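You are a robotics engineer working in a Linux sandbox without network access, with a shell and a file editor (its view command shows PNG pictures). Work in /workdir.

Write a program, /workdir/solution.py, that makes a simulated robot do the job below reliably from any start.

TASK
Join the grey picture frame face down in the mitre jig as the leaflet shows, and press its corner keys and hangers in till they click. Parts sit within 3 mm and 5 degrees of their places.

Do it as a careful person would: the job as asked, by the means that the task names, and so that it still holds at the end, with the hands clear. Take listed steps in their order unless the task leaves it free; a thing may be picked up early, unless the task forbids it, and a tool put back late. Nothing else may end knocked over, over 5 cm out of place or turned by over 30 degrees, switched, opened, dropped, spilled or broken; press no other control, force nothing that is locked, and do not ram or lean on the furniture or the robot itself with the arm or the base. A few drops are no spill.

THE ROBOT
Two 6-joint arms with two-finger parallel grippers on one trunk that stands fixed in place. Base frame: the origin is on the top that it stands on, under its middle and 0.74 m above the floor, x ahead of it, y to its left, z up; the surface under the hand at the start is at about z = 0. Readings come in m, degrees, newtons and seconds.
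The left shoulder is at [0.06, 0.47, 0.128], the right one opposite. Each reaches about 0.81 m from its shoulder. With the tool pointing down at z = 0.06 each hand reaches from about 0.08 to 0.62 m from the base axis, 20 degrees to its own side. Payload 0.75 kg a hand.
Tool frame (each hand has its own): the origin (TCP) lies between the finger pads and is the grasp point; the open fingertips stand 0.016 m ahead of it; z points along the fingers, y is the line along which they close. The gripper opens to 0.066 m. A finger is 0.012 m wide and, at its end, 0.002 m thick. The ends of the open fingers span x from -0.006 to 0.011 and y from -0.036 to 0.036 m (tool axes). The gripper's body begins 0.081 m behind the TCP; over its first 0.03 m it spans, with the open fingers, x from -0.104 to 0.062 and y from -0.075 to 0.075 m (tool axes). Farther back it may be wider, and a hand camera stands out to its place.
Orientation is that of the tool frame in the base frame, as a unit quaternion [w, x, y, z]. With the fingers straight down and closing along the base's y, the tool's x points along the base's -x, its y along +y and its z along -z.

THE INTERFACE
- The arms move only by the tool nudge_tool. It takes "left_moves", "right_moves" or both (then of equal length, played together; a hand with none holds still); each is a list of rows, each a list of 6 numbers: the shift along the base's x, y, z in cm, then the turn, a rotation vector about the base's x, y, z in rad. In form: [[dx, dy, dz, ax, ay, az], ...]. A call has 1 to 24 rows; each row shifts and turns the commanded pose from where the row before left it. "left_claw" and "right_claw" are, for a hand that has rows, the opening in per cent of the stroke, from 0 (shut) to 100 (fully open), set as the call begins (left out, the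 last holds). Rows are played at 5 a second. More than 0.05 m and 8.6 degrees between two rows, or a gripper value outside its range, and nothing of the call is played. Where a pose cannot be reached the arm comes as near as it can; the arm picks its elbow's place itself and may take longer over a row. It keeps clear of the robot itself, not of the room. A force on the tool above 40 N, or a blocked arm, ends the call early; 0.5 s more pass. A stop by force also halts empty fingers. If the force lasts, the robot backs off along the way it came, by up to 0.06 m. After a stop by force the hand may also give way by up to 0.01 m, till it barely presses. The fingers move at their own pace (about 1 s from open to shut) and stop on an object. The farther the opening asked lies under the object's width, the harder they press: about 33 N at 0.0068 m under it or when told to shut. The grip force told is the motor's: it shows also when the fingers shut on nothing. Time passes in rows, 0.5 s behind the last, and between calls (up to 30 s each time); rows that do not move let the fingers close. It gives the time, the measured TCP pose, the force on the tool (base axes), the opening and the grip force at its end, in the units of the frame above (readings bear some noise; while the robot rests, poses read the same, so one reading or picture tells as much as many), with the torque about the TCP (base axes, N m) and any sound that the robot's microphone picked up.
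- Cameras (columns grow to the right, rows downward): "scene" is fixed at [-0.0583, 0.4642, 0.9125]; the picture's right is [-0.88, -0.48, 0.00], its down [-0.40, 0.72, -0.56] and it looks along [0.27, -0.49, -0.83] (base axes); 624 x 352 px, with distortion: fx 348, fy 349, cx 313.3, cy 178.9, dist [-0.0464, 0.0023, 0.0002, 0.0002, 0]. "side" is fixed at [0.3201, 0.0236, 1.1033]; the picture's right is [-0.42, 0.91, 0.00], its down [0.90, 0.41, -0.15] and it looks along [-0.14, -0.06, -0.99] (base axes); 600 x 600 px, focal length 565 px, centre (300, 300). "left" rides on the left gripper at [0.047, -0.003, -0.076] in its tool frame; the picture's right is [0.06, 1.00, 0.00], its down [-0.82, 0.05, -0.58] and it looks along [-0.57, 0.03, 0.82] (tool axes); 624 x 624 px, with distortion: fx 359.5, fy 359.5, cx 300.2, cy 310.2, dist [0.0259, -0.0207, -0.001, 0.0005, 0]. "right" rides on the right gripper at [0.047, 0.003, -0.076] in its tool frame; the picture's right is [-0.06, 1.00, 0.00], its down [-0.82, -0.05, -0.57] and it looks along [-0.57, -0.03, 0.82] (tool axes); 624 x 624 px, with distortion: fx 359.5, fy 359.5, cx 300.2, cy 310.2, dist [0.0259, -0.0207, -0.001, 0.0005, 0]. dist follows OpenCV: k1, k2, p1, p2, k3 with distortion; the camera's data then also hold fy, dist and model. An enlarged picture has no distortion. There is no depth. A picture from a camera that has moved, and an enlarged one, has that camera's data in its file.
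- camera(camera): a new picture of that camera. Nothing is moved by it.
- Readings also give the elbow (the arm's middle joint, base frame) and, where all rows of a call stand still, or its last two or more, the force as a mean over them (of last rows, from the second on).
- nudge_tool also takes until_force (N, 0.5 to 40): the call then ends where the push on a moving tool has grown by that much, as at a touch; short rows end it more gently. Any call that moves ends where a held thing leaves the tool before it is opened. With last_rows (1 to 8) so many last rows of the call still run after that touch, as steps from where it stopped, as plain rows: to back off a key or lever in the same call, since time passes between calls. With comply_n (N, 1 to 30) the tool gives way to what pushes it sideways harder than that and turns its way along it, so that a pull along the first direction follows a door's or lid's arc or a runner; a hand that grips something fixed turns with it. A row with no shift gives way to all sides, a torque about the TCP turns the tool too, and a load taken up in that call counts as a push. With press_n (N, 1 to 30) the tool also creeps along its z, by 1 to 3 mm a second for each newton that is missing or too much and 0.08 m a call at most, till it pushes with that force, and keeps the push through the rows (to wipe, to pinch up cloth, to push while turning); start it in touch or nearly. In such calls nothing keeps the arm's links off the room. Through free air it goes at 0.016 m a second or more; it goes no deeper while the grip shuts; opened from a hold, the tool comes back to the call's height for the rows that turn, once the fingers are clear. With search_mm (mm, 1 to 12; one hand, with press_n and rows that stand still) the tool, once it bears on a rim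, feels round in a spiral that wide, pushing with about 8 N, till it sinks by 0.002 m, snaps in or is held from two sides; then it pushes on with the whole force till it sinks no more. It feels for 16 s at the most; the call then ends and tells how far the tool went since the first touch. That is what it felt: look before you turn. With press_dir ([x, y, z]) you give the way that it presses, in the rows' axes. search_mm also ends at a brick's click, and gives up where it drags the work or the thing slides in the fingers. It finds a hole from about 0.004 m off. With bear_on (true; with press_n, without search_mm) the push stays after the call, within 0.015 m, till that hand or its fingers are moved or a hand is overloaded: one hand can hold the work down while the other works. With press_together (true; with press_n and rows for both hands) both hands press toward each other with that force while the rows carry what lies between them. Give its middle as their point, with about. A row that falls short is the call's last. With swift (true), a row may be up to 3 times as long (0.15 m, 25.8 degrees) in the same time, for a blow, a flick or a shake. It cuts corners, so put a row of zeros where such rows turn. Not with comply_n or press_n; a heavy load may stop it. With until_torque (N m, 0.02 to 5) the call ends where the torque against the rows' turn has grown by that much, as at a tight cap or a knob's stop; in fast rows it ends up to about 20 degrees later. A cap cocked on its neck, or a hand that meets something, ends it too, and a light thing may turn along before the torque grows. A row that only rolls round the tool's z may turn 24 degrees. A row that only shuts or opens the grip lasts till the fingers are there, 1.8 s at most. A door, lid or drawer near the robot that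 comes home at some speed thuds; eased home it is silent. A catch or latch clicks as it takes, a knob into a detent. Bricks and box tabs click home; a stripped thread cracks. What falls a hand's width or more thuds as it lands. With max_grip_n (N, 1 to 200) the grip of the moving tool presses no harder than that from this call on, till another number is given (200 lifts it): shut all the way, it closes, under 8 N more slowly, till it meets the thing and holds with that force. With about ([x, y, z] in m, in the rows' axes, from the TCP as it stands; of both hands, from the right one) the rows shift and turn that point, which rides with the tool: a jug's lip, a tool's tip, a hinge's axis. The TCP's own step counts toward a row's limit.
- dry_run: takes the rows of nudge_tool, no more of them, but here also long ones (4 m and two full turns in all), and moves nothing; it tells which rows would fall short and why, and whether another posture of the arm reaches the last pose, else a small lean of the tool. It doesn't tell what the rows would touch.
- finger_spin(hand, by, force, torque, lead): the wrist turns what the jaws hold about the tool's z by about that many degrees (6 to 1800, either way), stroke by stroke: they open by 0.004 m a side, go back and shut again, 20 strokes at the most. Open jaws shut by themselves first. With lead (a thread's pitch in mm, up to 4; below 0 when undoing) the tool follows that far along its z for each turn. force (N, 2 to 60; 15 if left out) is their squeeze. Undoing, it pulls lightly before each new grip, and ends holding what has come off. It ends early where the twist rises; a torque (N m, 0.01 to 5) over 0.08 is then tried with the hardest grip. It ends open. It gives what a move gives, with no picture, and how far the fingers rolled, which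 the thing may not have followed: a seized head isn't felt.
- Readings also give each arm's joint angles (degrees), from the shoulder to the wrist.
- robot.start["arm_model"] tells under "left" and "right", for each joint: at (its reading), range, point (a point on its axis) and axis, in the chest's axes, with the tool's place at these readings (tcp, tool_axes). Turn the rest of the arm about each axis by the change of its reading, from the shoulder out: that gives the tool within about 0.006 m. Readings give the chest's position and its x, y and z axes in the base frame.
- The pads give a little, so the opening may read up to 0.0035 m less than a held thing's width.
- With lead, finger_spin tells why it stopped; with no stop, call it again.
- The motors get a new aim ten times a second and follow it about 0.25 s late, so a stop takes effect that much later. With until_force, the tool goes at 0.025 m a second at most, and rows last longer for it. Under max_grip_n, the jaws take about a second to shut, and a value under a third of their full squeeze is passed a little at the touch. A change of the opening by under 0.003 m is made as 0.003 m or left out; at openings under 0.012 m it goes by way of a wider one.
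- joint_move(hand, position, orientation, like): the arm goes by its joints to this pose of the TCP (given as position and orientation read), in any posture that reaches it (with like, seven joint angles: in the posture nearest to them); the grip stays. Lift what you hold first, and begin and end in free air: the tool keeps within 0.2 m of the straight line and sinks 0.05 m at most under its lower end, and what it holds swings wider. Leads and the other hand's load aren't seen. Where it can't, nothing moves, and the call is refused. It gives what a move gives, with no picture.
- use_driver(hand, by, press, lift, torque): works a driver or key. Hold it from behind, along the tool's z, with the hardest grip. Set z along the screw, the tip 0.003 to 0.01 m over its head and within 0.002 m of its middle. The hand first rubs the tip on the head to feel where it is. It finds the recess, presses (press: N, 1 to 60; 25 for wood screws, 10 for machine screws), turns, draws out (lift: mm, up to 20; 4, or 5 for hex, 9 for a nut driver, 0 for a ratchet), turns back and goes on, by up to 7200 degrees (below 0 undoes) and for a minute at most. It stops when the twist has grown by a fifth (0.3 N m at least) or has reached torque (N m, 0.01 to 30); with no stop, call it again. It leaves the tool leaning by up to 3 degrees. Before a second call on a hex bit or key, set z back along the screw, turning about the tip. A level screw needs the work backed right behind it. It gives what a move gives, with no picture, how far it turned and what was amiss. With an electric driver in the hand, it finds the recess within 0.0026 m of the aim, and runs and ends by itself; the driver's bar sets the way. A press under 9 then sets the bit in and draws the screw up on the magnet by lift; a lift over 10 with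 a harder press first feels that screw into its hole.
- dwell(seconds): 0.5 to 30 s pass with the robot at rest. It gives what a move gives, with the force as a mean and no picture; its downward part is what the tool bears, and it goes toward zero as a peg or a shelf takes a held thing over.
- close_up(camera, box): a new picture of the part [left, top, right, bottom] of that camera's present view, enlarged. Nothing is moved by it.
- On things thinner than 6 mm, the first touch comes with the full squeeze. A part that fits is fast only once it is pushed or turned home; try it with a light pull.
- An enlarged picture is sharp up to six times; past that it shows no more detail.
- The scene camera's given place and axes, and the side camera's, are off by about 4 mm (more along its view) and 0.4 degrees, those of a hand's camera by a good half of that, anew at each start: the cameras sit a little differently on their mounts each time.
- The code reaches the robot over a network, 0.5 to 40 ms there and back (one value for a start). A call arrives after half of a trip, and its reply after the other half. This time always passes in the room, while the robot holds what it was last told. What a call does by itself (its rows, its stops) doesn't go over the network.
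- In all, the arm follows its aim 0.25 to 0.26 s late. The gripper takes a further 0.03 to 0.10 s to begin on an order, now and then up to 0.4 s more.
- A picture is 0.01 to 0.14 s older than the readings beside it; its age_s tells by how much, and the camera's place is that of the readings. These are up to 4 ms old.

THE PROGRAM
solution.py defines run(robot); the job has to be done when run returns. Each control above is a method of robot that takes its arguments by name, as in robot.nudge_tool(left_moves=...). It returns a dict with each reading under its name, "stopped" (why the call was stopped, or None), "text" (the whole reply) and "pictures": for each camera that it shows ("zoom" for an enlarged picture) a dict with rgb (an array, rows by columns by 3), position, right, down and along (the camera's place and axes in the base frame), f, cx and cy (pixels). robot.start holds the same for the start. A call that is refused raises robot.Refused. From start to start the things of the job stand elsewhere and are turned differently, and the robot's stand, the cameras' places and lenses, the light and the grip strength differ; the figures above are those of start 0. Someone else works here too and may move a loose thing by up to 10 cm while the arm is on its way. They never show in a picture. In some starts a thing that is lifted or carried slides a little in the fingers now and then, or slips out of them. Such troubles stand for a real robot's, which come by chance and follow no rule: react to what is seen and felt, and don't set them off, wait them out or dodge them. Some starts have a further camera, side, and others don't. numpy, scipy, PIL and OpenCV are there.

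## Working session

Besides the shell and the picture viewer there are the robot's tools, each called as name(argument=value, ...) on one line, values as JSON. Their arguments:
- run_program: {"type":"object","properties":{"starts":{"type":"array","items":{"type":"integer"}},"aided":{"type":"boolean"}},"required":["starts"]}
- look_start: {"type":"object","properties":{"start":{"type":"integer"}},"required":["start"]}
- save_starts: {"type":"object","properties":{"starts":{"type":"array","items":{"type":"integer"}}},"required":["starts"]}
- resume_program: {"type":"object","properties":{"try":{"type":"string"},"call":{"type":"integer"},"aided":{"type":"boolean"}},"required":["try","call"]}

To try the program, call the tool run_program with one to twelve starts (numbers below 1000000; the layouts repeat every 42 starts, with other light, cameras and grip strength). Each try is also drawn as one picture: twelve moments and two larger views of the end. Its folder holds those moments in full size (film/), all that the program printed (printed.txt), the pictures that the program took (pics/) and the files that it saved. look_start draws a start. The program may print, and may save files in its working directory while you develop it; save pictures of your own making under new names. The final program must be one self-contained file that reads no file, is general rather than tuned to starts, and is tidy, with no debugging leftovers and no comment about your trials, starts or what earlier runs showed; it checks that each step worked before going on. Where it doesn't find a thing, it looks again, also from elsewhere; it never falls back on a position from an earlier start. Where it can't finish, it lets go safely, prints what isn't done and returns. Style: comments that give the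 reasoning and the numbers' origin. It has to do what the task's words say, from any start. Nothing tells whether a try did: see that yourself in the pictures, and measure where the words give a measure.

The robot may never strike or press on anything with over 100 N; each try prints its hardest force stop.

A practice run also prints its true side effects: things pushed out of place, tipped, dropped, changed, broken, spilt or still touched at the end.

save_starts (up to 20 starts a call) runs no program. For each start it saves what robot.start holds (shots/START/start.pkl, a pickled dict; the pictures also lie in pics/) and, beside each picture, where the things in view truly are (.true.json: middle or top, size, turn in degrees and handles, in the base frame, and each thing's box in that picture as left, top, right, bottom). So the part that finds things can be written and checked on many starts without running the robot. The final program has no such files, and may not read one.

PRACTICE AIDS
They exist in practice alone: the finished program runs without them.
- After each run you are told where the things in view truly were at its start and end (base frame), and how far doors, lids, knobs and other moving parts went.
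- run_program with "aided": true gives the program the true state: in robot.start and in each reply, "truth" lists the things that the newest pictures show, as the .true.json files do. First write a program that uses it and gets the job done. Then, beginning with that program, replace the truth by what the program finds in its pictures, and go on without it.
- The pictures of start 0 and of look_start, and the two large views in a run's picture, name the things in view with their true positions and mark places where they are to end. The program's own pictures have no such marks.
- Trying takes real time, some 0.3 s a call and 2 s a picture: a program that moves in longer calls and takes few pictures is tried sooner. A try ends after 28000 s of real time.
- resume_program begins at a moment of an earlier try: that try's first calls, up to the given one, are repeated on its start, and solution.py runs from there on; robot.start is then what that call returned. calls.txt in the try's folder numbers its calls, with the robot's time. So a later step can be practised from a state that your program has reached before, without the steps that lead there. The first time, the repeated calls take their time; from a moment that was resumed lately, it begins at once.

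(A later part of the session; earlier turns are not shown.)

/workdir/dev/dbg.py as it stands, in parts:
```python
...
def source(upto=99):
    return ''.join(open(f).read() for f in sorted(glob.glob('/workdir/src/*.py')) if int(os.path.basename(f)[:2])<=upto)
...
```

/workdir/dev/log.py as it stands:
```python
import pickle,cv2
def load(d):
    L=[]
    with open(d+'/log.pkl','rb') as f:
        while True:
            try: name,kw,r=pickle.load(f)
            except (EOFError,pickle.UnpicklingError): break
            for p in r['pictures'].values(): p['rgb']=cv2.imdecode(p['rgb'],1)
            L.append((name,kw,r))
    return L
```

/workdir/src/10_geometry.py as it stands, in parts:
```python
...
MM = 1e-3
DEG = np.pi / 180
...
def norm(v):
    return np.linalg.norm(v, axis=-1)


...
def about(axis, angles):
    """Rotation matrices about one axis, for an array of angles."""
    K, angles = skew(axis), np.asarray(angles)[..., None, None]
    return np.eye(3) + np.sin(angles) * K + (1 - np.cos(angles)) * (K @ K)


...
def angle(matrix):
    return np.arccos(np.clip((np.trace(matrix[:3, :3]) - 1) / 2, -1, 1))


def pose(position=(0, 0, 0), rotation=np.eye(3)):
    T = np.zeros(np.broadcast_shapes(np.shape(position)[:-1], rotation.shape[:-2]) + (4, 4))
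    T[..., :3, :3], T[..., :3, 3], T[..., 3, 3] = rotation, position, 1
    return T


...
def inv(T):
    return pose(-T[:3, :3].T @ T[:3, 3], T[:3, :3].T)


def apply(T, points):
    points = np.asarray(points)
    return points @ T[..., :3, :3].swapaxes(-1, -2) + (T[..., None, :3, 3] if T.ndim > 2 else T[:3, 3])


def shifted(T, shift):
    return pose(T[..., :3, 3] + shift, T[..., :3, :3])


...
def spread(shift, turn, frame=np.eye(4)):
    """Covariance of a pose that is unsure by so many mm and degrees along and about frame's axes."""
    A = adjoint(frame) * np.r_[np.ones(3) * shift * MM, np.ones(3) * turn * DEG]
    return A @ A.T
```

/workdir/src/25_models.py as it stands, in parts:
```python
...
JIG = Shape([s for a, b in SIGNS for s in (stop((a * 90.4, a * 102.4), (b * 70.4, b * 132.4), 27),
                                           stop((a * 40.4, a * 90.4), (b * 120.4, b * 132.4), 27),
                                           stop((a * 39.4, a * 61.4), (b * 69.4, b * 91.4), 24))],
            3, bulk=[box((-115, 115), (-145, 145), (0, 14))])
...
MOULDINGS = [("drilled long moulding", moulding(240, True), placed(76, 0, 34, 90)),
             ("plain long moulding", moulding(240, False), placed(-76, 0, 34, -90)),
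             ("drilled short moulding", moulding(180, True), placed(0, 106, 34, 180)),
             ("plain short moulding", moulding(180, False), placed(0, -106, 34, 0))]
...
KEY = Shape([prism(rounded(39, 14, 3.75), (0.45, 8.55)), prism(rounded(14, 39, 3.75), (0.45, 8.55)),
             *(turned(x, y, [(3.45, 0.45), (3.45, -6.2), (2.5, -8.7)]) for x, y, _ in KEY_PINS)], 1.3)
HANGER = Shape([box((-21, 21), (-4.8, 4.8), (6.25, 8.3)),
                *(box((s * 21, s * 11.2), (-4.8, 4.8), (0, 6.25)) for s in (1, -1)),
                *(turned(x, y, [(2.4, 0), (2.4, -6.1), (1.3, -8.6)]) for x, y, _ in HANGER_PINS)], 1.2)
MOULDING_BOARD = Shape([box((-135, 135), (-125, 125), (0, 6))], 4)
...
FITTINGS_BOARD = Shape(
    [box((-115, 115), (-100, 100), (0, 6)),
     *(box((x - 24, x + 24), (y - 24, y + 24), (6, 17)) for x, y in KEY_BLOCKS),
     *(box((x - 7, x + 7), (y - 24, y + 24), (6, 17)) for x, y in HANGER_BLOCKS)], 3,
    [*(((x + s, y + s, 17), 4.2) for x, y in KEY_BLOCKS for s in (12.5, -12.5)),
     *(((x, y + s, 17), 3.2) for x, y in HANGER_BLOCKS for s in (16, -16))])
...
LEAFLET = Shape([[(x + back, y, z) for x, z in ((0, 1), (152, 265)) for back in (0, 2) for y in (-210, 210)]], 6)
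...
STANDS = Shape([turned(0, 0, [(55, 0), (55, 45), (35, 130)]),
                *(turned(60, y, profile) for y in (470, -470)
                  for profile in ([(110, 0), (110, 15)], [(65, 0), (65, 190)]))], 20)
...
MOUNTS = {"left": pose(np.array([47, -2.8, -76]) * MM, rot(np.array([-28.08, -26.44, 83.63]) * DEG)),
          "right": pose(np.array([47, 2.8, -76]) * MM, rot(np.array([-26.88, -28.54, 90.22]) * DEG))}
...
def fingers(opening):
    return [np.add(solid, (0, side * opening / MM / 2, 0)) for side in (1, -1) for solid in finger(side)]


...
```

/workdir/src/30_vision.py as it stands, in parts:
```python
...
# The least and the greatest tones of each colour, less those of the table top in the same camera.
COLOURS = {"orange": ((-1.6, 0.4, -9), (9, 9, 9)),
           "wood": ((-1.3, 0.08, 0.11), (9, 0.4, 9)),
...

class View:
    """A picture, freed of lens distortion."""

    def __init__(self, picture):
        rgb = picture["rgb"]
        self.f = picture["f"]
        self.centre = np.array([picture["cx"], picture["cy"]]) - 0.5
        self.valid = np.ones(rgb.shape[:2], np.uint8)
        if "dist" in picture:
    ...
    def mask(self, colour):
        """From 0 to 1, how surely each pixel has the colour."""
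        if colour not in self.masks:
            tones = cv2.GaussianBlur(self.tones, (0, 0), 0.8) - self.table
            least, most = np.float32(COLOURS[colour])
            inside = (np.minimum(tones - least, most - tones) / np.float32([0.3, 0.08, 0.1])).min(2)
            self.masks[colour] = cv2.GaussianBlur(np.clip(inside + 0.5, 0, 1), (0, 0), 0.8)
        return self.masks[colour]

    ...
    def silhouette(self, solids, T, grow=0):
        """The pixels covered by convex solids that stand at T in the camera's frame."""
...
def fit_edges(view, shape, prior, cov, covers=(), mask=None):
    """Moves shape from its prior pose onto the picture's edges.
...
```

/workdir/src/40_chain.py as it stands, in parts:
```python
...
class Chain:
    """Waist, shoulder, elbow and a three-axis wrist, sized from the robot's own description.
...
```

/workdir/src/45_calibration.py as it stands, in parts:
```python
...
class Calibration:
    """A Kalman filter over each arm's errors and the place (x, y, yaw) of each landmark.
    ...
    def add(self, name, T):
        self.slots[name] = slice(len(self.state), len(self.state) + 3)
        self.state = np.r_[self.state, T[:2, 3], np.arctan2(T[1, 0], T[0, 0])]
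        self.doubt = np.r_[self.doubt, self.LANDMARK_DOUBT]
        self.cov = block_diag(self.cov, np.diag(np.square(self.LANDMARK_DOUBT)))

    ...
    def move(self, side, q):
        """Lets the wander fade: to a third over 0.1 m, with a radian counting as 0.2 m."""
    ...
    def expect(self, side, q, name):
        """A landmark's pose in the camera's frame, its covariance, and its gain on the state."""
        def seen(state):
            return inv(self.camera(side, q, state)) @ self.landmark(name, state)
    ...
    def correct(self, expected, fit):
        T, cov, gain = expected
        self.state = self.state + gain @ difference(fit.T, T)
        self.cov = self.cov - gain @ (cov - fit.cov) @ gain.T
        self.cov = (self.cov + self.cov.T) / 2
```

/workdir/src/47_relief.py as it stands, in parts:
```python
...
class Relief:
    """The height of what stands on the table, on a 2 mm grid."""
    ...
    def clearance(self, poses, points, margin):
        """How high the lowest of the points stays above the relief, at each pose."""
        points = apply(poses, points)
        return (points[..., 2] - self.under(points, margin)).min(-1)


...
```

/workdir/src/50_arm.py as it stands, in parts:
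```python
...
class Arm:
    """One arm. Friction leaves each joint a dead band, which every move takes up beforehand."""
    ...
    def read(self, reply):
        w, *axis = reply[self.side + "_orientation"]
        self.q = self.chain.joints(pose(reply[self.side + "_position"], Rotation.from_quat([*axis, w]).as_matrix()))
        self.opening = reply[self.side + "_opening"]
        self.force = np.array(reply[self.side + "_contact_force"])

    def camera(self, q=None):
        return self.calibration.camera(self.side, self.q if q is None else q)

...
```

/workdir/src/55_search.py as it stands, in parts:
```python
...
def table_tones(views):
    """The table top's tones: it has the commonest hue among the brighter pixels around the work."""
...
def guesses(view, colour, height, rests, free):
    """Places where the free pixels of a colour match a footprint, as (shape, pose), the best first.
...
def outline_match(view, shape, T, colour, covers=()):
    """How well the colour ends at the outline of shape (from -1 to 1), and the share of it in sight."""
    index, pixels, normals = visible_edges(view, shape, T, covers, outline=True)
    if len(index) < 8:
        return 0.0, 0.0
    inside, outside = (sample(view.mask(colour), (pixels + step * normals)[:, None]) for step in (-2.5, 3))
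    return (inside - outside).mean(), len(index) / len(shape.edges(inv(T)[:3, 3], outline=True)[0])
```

View /workdir/dev/m.png

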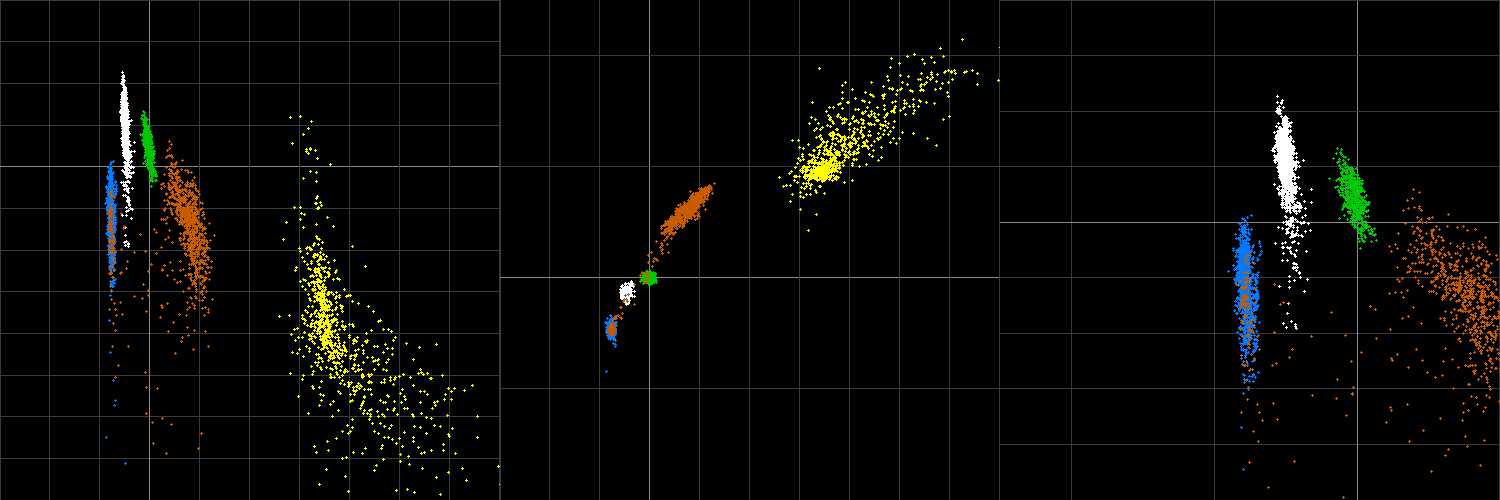

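```bash
cd /workdir; python - <<'E'
p='/workdir/src/30_vision.py'; s=open(p).read()
a=s.index('COLOURS = {'); b=s.index('class View')
s=s[:a]+'''COLOURS = {"orange": ((-1.6, 0.38, -9), (9, 9, 9)),
           "wood": ((-1.3, 0.035, 0.02), (9, 0.3, 9)),
           "grey": ((-1.5, -0.135, -0.22), (9, -0.06, -0.11)),
           "white": ((-0.9, -0.06, -0.15), (9, 0.02, -0.055)),
           "brass": ((-2, 0.08, 0.45), (9, 0.44, 9))}


'''+s[b:]
s=s.replace("np.float32([0.3, 0.08, 0.1])","np.float32([0.3, 0.03, 0.04])")
open(p,'w').write(s)
E
cat > src/60_bench.py <<'E'


# ----------------------------------------------------------------------------- what stands where

class Kind:
    """How to search for one sort of thing.

    height (mm) is that of the plane on which its outline is drawn; rolls are the ways that it can
    rest, as turns about its own x; doubt is how far (mm, degrees) a guess may be off."""

    def __init__(self, name, colour, height, shapes, yaws, doubt, rolls=(0,)):
        self.name, self.colour, self.height, self.shapes, self.doubt = name, colour, height * MM, shapes, doubt
        self.attitudes = [about(X, roll * DEG) for roll in rolls]
        self.rests = [(shape, pose(-(R @ shape.middle) * [1, 1, 0], R)) for shape in shapes
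                      for R in (about(Z, yaw * DEG) @ attitude for yaw in yaws for attitude in self.attitudes)]


SQUARE = range(-28, 29, 4)
JIGS = Kind("jig", "orange", 25, [JIG], SQUARE, (10, 4))
BOARDS = Kind("board", "wood", 6, [MOULDING_BOARD, FITTINGS_BOARD], SQUARE, (10, 4))
LEAFLETS = Kind("leaflet", "white", 0, [LEAFLET], SQUARE, ((15, 15, 2), (1, 2, 4)))
LENGTHS = Kind("moulding", "grey", 20, [MOULDINGS[1][1], MOULDINGS[3][1]], range(0, 360, 5), ((4, 4, 4), (1.5, 1.5, 3)))
KEYS = Kind("corner key", "white", 18, [KEY], range(0, 360, 15), ((4, 4, 5), (14, 14, 12)))
HANGERS = Kind("hanger", "brass", 10, [HANGER], range(0, 360, 15), ((4, 4, 4), (10, 6, 10)), (90, 180, 0))


class Thing:
    """Something on the table at the pose T; for a part in the fingers, T is in the hand's frame."""

    def __init__(self, kind, shape, T, cov=None):
        self.kind, self.shape, self.T, self.cov = kind, shape, T, cov

    @property
    def middle(self):
        return apply(self.T, self.shape.middle)


def level_doubt(shape, T, doubt):
    """The covariance of a pose that is unsure along and about the room's axes, at the shape's middle."""
    return spread(*map(np.asarray, doubt), pose(shape.middle, T[:3, :3].T))


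class Bench:
    """All that is known of the things on the table, kept up to date from the hands' cameras."""

    def __init__(self, robot):
        self.robot = robot
        self.calibration = Calibration({side: Chain(robot.start, side) for side in MOUNTS})
        self.arms = {side: Arm(robot, side, self.calibration) for side in MOUNTS}
        self.landmarks, self.parts, self.leaflet = [], [], None
        self.tables, self.hints = {}, []

    def things(self):
        return [*self.landmarks, *self.parts, *filter(None, [self.leaflet])]

    def relief(self, but=None):
        return Relief([(STANDS, np.eye(4)), *((t.shape, t.T) for t in self.things() if t is not but)])

    def covers(self, view, but=None):
        """What may hide a thing, in the camera's frame."""
        back, arm = inv(view.pose), view.arm
        return [(t.shape, arm.tips @ t.T if t is arm.load else back @ t.T)
                for t in (*self.landmarks, *self.parts, arm.load) if t and t is not but]

    def frame(self, arm, picture, q, opening):
        view = View(picture)
        view.arm, view.q, view.pose, view.table = arm, q, arm.camera(q), self.tables.get(arm)
        view.valid[view.silhouette([solid * MM for solid in fingers(opening)], arm.tips, 5)] = 0
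        return view

    def calibrate(self, view):
        """Corrects the arm's errors by the landmarks in the picture."""
        calibration, side = self.calibration, view.arm.side
        calibration.move(side, view.q)
        for landmark in self.landmarks:
            view.pose = view.arm.camera(view.q)
            expected = calibration.expect(side, view.q, landmark)
            fit = fit_edges(view, landmark.shape, *expected[:2], self.covers(view, landmark),
                            view.mask(landmark.kind.colour))
            say('    landmark', landmark.kind.name, '%.2f %d' % (fit.score, fit.count))  #DBG
            if fit.score > 0.5:
                calibration.correct(expected, fit)
        view.pose = view.arm.camera(view.q)
        for landmark in self.landmarks:
            landmark.T = calibration.landmark(landmark)

    def measure(self, view, thing, cov):
        """Fits a thing to the picture; the fit also tells how its colour matches and how much is seen."""
        covers, colour = self.covers(view, thing), thing.kind.colour
        fit = fit_edges(view, thing.shape, inv(view.pose) @ thing.T, cov, covers, view.mask(colour))
        fit.match, fit.share = outline_match(view, thing.shape, fit.T, colour, covers)
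        return fit

    def discover(self, view, kind):
        """Gives the things of a kind that the picture shows where nothing of their colour is known."""
        free, back = view.valid.astype(np.float32), inv(view.pose)
        free[view.silhouette(STANDS.solids, back, 3)] = 0
        for thing in self.things():
            if thing.kind.colour == kind.colour or thing is self.leaflet:
                free[view.silhouette(thing.shape.solids, back @ thing.T, 3)] = 0
        relief = self.relief()
        for _ in range(6):
            found, rivals = guesses(view, kind.colour, kind.height, kind.rests, free), []
            for shape, T in found:
                thing = Thing(kind, shape, T)
                if not rivals or norm(thing.middle - rivals[0].middle) < 0.4 * shape.radius and all(
                        shape is not other.shape or angle(inv(T) @ other.T) > 22 * DEG for other in rivals):
                    rivals.append(thing)
                if len(rivals) == 2 + 2 * len(kind.attitudes):
                    break
            if not rivals:
                return
            for thing in rivals:
                if kind not in (JIGS, BOARDS, LEAFLETS):
                    thing.T = shifted(thing.T, -Z * relief.clearance(thing.T, thing.shape.points, 0))
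                thing.fit = self.measure(view, thing, level_doubt(thing.shape, thing.T, kind.doubt))
            best = max(rivals, key=lambda t: (t.fit.score + t.fit.match - 0.9) * np.sqrt(t.fit.count))
            free[view.silhouette(best.shape.solids, back @ rivals[0].T, 2)] = 0
            free[view.silhouette(best.shape.solids, best.fit.T, 3)] = 0
            best.T, best.cov = view.pose @ best.fit.T, best.fit.cov
            say('    found', kind.name, best.middle / MM, ' '.join('%.2f/%.2f/%.2f%s' % (t.fit.score, t.fit.match, t.fit.share, '*' * (t is best)) for t in rivals))  #DBG
            yield best
E
cat > dev/t_disc.py <<'E'
from dbg import *
import log,sys,time
VERB=False
def say(*a):
    if VERB: print(*a)
exec(source(60)); np.set_printoptions(precision=0,suppress=True,linewidth=190,floatmode='fixed',sign=' ')
class R: pass
def load(d):
    L=log.load(d); r=R(); r.start=L[0][2]; B=Bench(r); V=[]
    for name,kw,x in L[1:]:
        if name=='camera':
            a=B.arms[kw['camera']]; v=B.frame(a,x['pictures'][a.side],a.q,a.opening); v.truth=x.get('truth'); V.append(v)
        else:
            for a in B.arms.values(): a.read(x)
    for a in B.arms.values():
        W=[v for v in V if v.arm is a]; t=B.tables[a]=table_tones(W[:4])
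        for v in W: v.table=t
    return L,V,B
if __name__=='__main__':
  VERB='-v' in sys.argv; sel=[a for a in sys.argv[1:] if a[0]!='-']
  for d in sorted(glob.glob('/workdir/runs/012_*')):
    if sel and d.split('start')[1] not in sel: continue
    L,V,B=load(d); tr={t['name']:t for v in V for t in v.truth}; print('==',d)
    for a in B.arms.values():
      for n,v in enumerate([v for v in V if v.arm is a][:4]):
        B.calibrate(v)
        for kind in(JIGS,BOARDS,LEAFLETS):
            if kind is JIGS and B.landmarks or kind is LEAFLETS and B.leaflet or kind is BOARDS and len(B.landmarks)==3: continue
            for t in B.discover(v,kind):
                name={JIG:'mitre jig',MOULDING_BOARD:'moulding board',FITTINGS_BOARD:'fittings board',LEAFLET:'joining leaflet'}[t.shape]
                e=t.T[:2,3]/MM-np.array(tr[name]['centre'][:2])/MM+[96.5*(t.shape is LEAFLET),0]; f=t.fit
                ok=f.score>.55 and f.match>.35 and f.share>.45 and all(t.shape is not u.shape for u in B.things())
                if ok or f.score>.45: print('  ',a.side,n,name,e,'%.2f %.2f %.2f'%(f.score,f.match,f.share),'OK'*int(ok))
                if ok:
                    if kind is LEAFLETS: B.leaflet=t
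                    else: B.calibration.add(t,t.T); t.T=B.calibration.landmark(t); B.landmarks.append(t); B.calibrate(v)
                break
E
cd dev; time python t_disc.py
```

```text
== /workdir/runs/012_start1
   left 0 mitre jig [ 13.   4.] 0.70 0.88 0.75 OK
   left 0 fittings board [ 9. -2.] 0.82 0.93 0.73 OK
   left 1 moulding board [-6. -1.] 0.85 0.95 0.59 OK
   left 1 joining leaflet [ 0. -2.] 0.82 0.78 0.33 
   left 2 joining leaflet [ 4. -3.] 0.93 0.56 0.18 
   right 1 joining leaflet [ 1. -6.] 0.92 0.93 0.26 
== /workdir/runs/012_start12
   left 0 mitre jig [-5. -3.] 0.74 0.90 0.77 OK
   left 0 fittings board [-5. -1.] 0.87 0.98 0.24 
   left 0 joining leaflet [-0. -6.] 0.85 0.85 0.31 
   left 1 moulding board [-3.  3.] 0.90 0.97 0.78 OK
   right 0 joining leaflet [ 2.  0.] 0.90 0.84 0.36 
   right 1 fittings board [-4.  2.] 0.74 0.94 0.82 OK
   right 1 joining leaflet [ 76. -50.] 0.46 0.44 0.27 
   right 2 joining leaflet [117. -21.] 0.64 0.56 0.16 
== /workdir/runs/012_start13
   left 0 mitre jig [ 9. -7.] 0.71 0.89 0.78 OK
   left 0 fittings board [ 5. -6.] 0.74 0.67 0.24 
   left 0 joining leaflet [  23. -141.] 0.53 0.60 0.29 
   left 1 moulding board [-8.  2.] 0.86 0.94 0.80 OK
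   right 0 joining leaflet [   8.  156.] 0.65 0.67 0.32 
   right 1 fittings board [ 6.  4.] 0.79 0.87 0.74 OK
   right 1 joining leaflet [ 72. -28.] 0.51 0.44 0.32 
   right 2 joining leaflet [ 3.  4.] 0.97 0.86 0.20 
== /workdir/runs/012_start16
   left 0 mitre jig [-3. -7.] 0.77 0.90 0.76 OK
   left 0 fittings board [ 9. -5.] 0.81 0.68 0.22 
   left 0 joining leaflet [ 2.  1.] 0.86 0.86 0.34 
   left 1 moulding board [-6.  3.] 0.85 0.94 0.81 OK
   right 0 joining leaflet [   7.  145.] 0.67 0.58 0.34 
   right 1 fittings board [-0.  4.] 0.77 0.86 0.67 OK
   right 1 joining leaflet [ 84. -11.] 0.58 0.50 0.25 
   right 2 joining leaflet [ 108.    0.] 0.68 0.62 0.17 
== /workdir/runs/012_start2
   left 0 mitre jig [11. -0.] 0.74 0.88 0.73 OK
   left 0 fittings board [16. -7.] 0.81 0.91 0.71 OK
   left 1 moulding board [-6. -1.] 0.73 0.78 0.69 OK
== /workdir/runs/012_start20
   left 0 mitre jig [-9. 20.] 0.75 0.90 0.79 OK
   left 0 fittings board [ 7.  2.] 0.83 0.97 0.30 
   left 0 joining leaflet [  14. -143.] 0.50 0.60 0.32 
   left 1 moulding board [ 7.  2.] 0.89 0.96 0.62 OK
   left 1 joining leaflet [ 12.   3.] 0.82 0.81 0.31 
   left 2 joining leaflet [ 5. -0.] 0.95 0.47 0.18 
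   right 0 joining leaflet [   7.  151.] 0.78 0.97 0.22 
   right 1 fittings board [ 2. -0.] 0.81 0.92 0.76 OK
   right 1 joining leaflet [ 5. -6.] 0.95 0.84 0.32 
   right 2 joining leaflet [ 8. -4.] 0.98 0.74 0.17 
== /workdir/runs/012_start3
   left 0 mitre jig [ 1.  5.] 0.74 0.89 0.75 OK
   left 0 moulding board [ 5. -2.] 0.79 0.96 0.25 
   left 0 joining leaflet [10. -3.] 0.87 0.86 0.33 
   left 1 moulding board [ 5. -1.] 0.67 0.69 0.80 OK
   right 0 joining leaflet [   6.  152.] 0.74 0.71 0.31 
   right 1 fittings board [ 4.  0.] 0.75 0.90 0.67 OK
   right 1 joining leaflet [ 83. -34.] 0.51 0.44 0.25 
   right 2 joining leaflet [ 3. -2.] 0.95 0.91 0.18 
== /workdir/runs/012_start35
   left 0 mitre jig [16. -7.] 0.72 0.89 0.80 OK
   left 0 moulding board [  23. -637.] 0.72 0.66 0.19 
   left 1 moulding board [-7.  0.] 0.89 0.97 0.85 OK
   right 0 joining leaflet [ -2. 153.] 0.74 0.77 0.29 
   right 1 fittings board [ 0.  2.] 0.75 0.80 0.76 OK
   right 1 joining leaflet [-2.  1.] 0.91 0.86 0.32 
   right 2 joining leaflet [-2.  1.] 0.97 0.91 0.17 
== /workdir/runs/012_start37
   left 0 mitre jig [-14. -16.] 0.69 0.89 0.75 OK
   left 0 fittings board [-2. -3.] 0.86 0.97 0.22 
   left 0 joining leaflet [ 0. -1.] 0.83 0.84 0.32 
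   left 1 moulding board [-8.  6.] 0.86 0.92 0.82 OK
   right 0 joining leaflet [-8.  2.] 0.90 0.83 0.32 
   right 1 fittings board [ 3.  6.] 0.76 0.85 0.60 OK
   right 1 joining leaflet [ 74. -31.] 0.59 0.54 0.31 
   right 2 joining leaflet [ 4.  4.] 0.95 0.93 0.23 
== /workdir/runs/012_start4
   left 0 mitre jig [ 13.  15.] 0.63 0.88 0.86 OK
   left 0 fittings board [-4. -4.] 0.76 0.95 0.30 
   left 0 joining leaflet [   9. -157.] 0.60 0.58 0.32 
   left 1 moulding board [ 5. -0.] 0.86 0.94 0.85 OK
   right 1 fittings board [ 5. -1.] 0.80 0.90 0.68 OK
   right 1 joining leaflet [ 7. -2.] 0.97 0.85 0.29 
   right 2 joining leaflet [ 8. -1.] 0.97 0.58 0.16 
== /workdir/runs/012_start5
   left 0 mitre jig [  4. -11.] 0.75 0.89 0.73 OK
   left 0 joining leaflet [ 7. -2.] 0.89 0.82 0.30 
   left 1 moulding board [-4.  0.] 0.77 0.82 0.82 OK
   right 0 joining leaflet [ 1.  7.] 0.91 0.83 0.35 
   right 1 fittings board [-4.  1.] 0.82 0.84 0.73 OK
   right 1 joining leaflet [ 80. -37.] 0.57 0.54 0.21 
== /workdir/runs/012_start7
   left 0 mitre jig [ 3. -8.] 0.66 0.89 0.73 OK
   left 0 moulding board [-9. -4.] 0.86 0.97 0.46 OK
   right 0 joining leaflet [   9.  163.] 0.73 0.72 0.29 
   right 1 fittings board [ 3.  3.] 0.66 0.79 0.64 OK
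   right 1 joining leaflet [ 0.  6.] 0.86 0.80 0.34 
   right 2 joining leaflet [ 1.  7.] 0.97 0.97 0.06 
real	0m42.559s
user	0m43.037s
sys	0m0.811s
```

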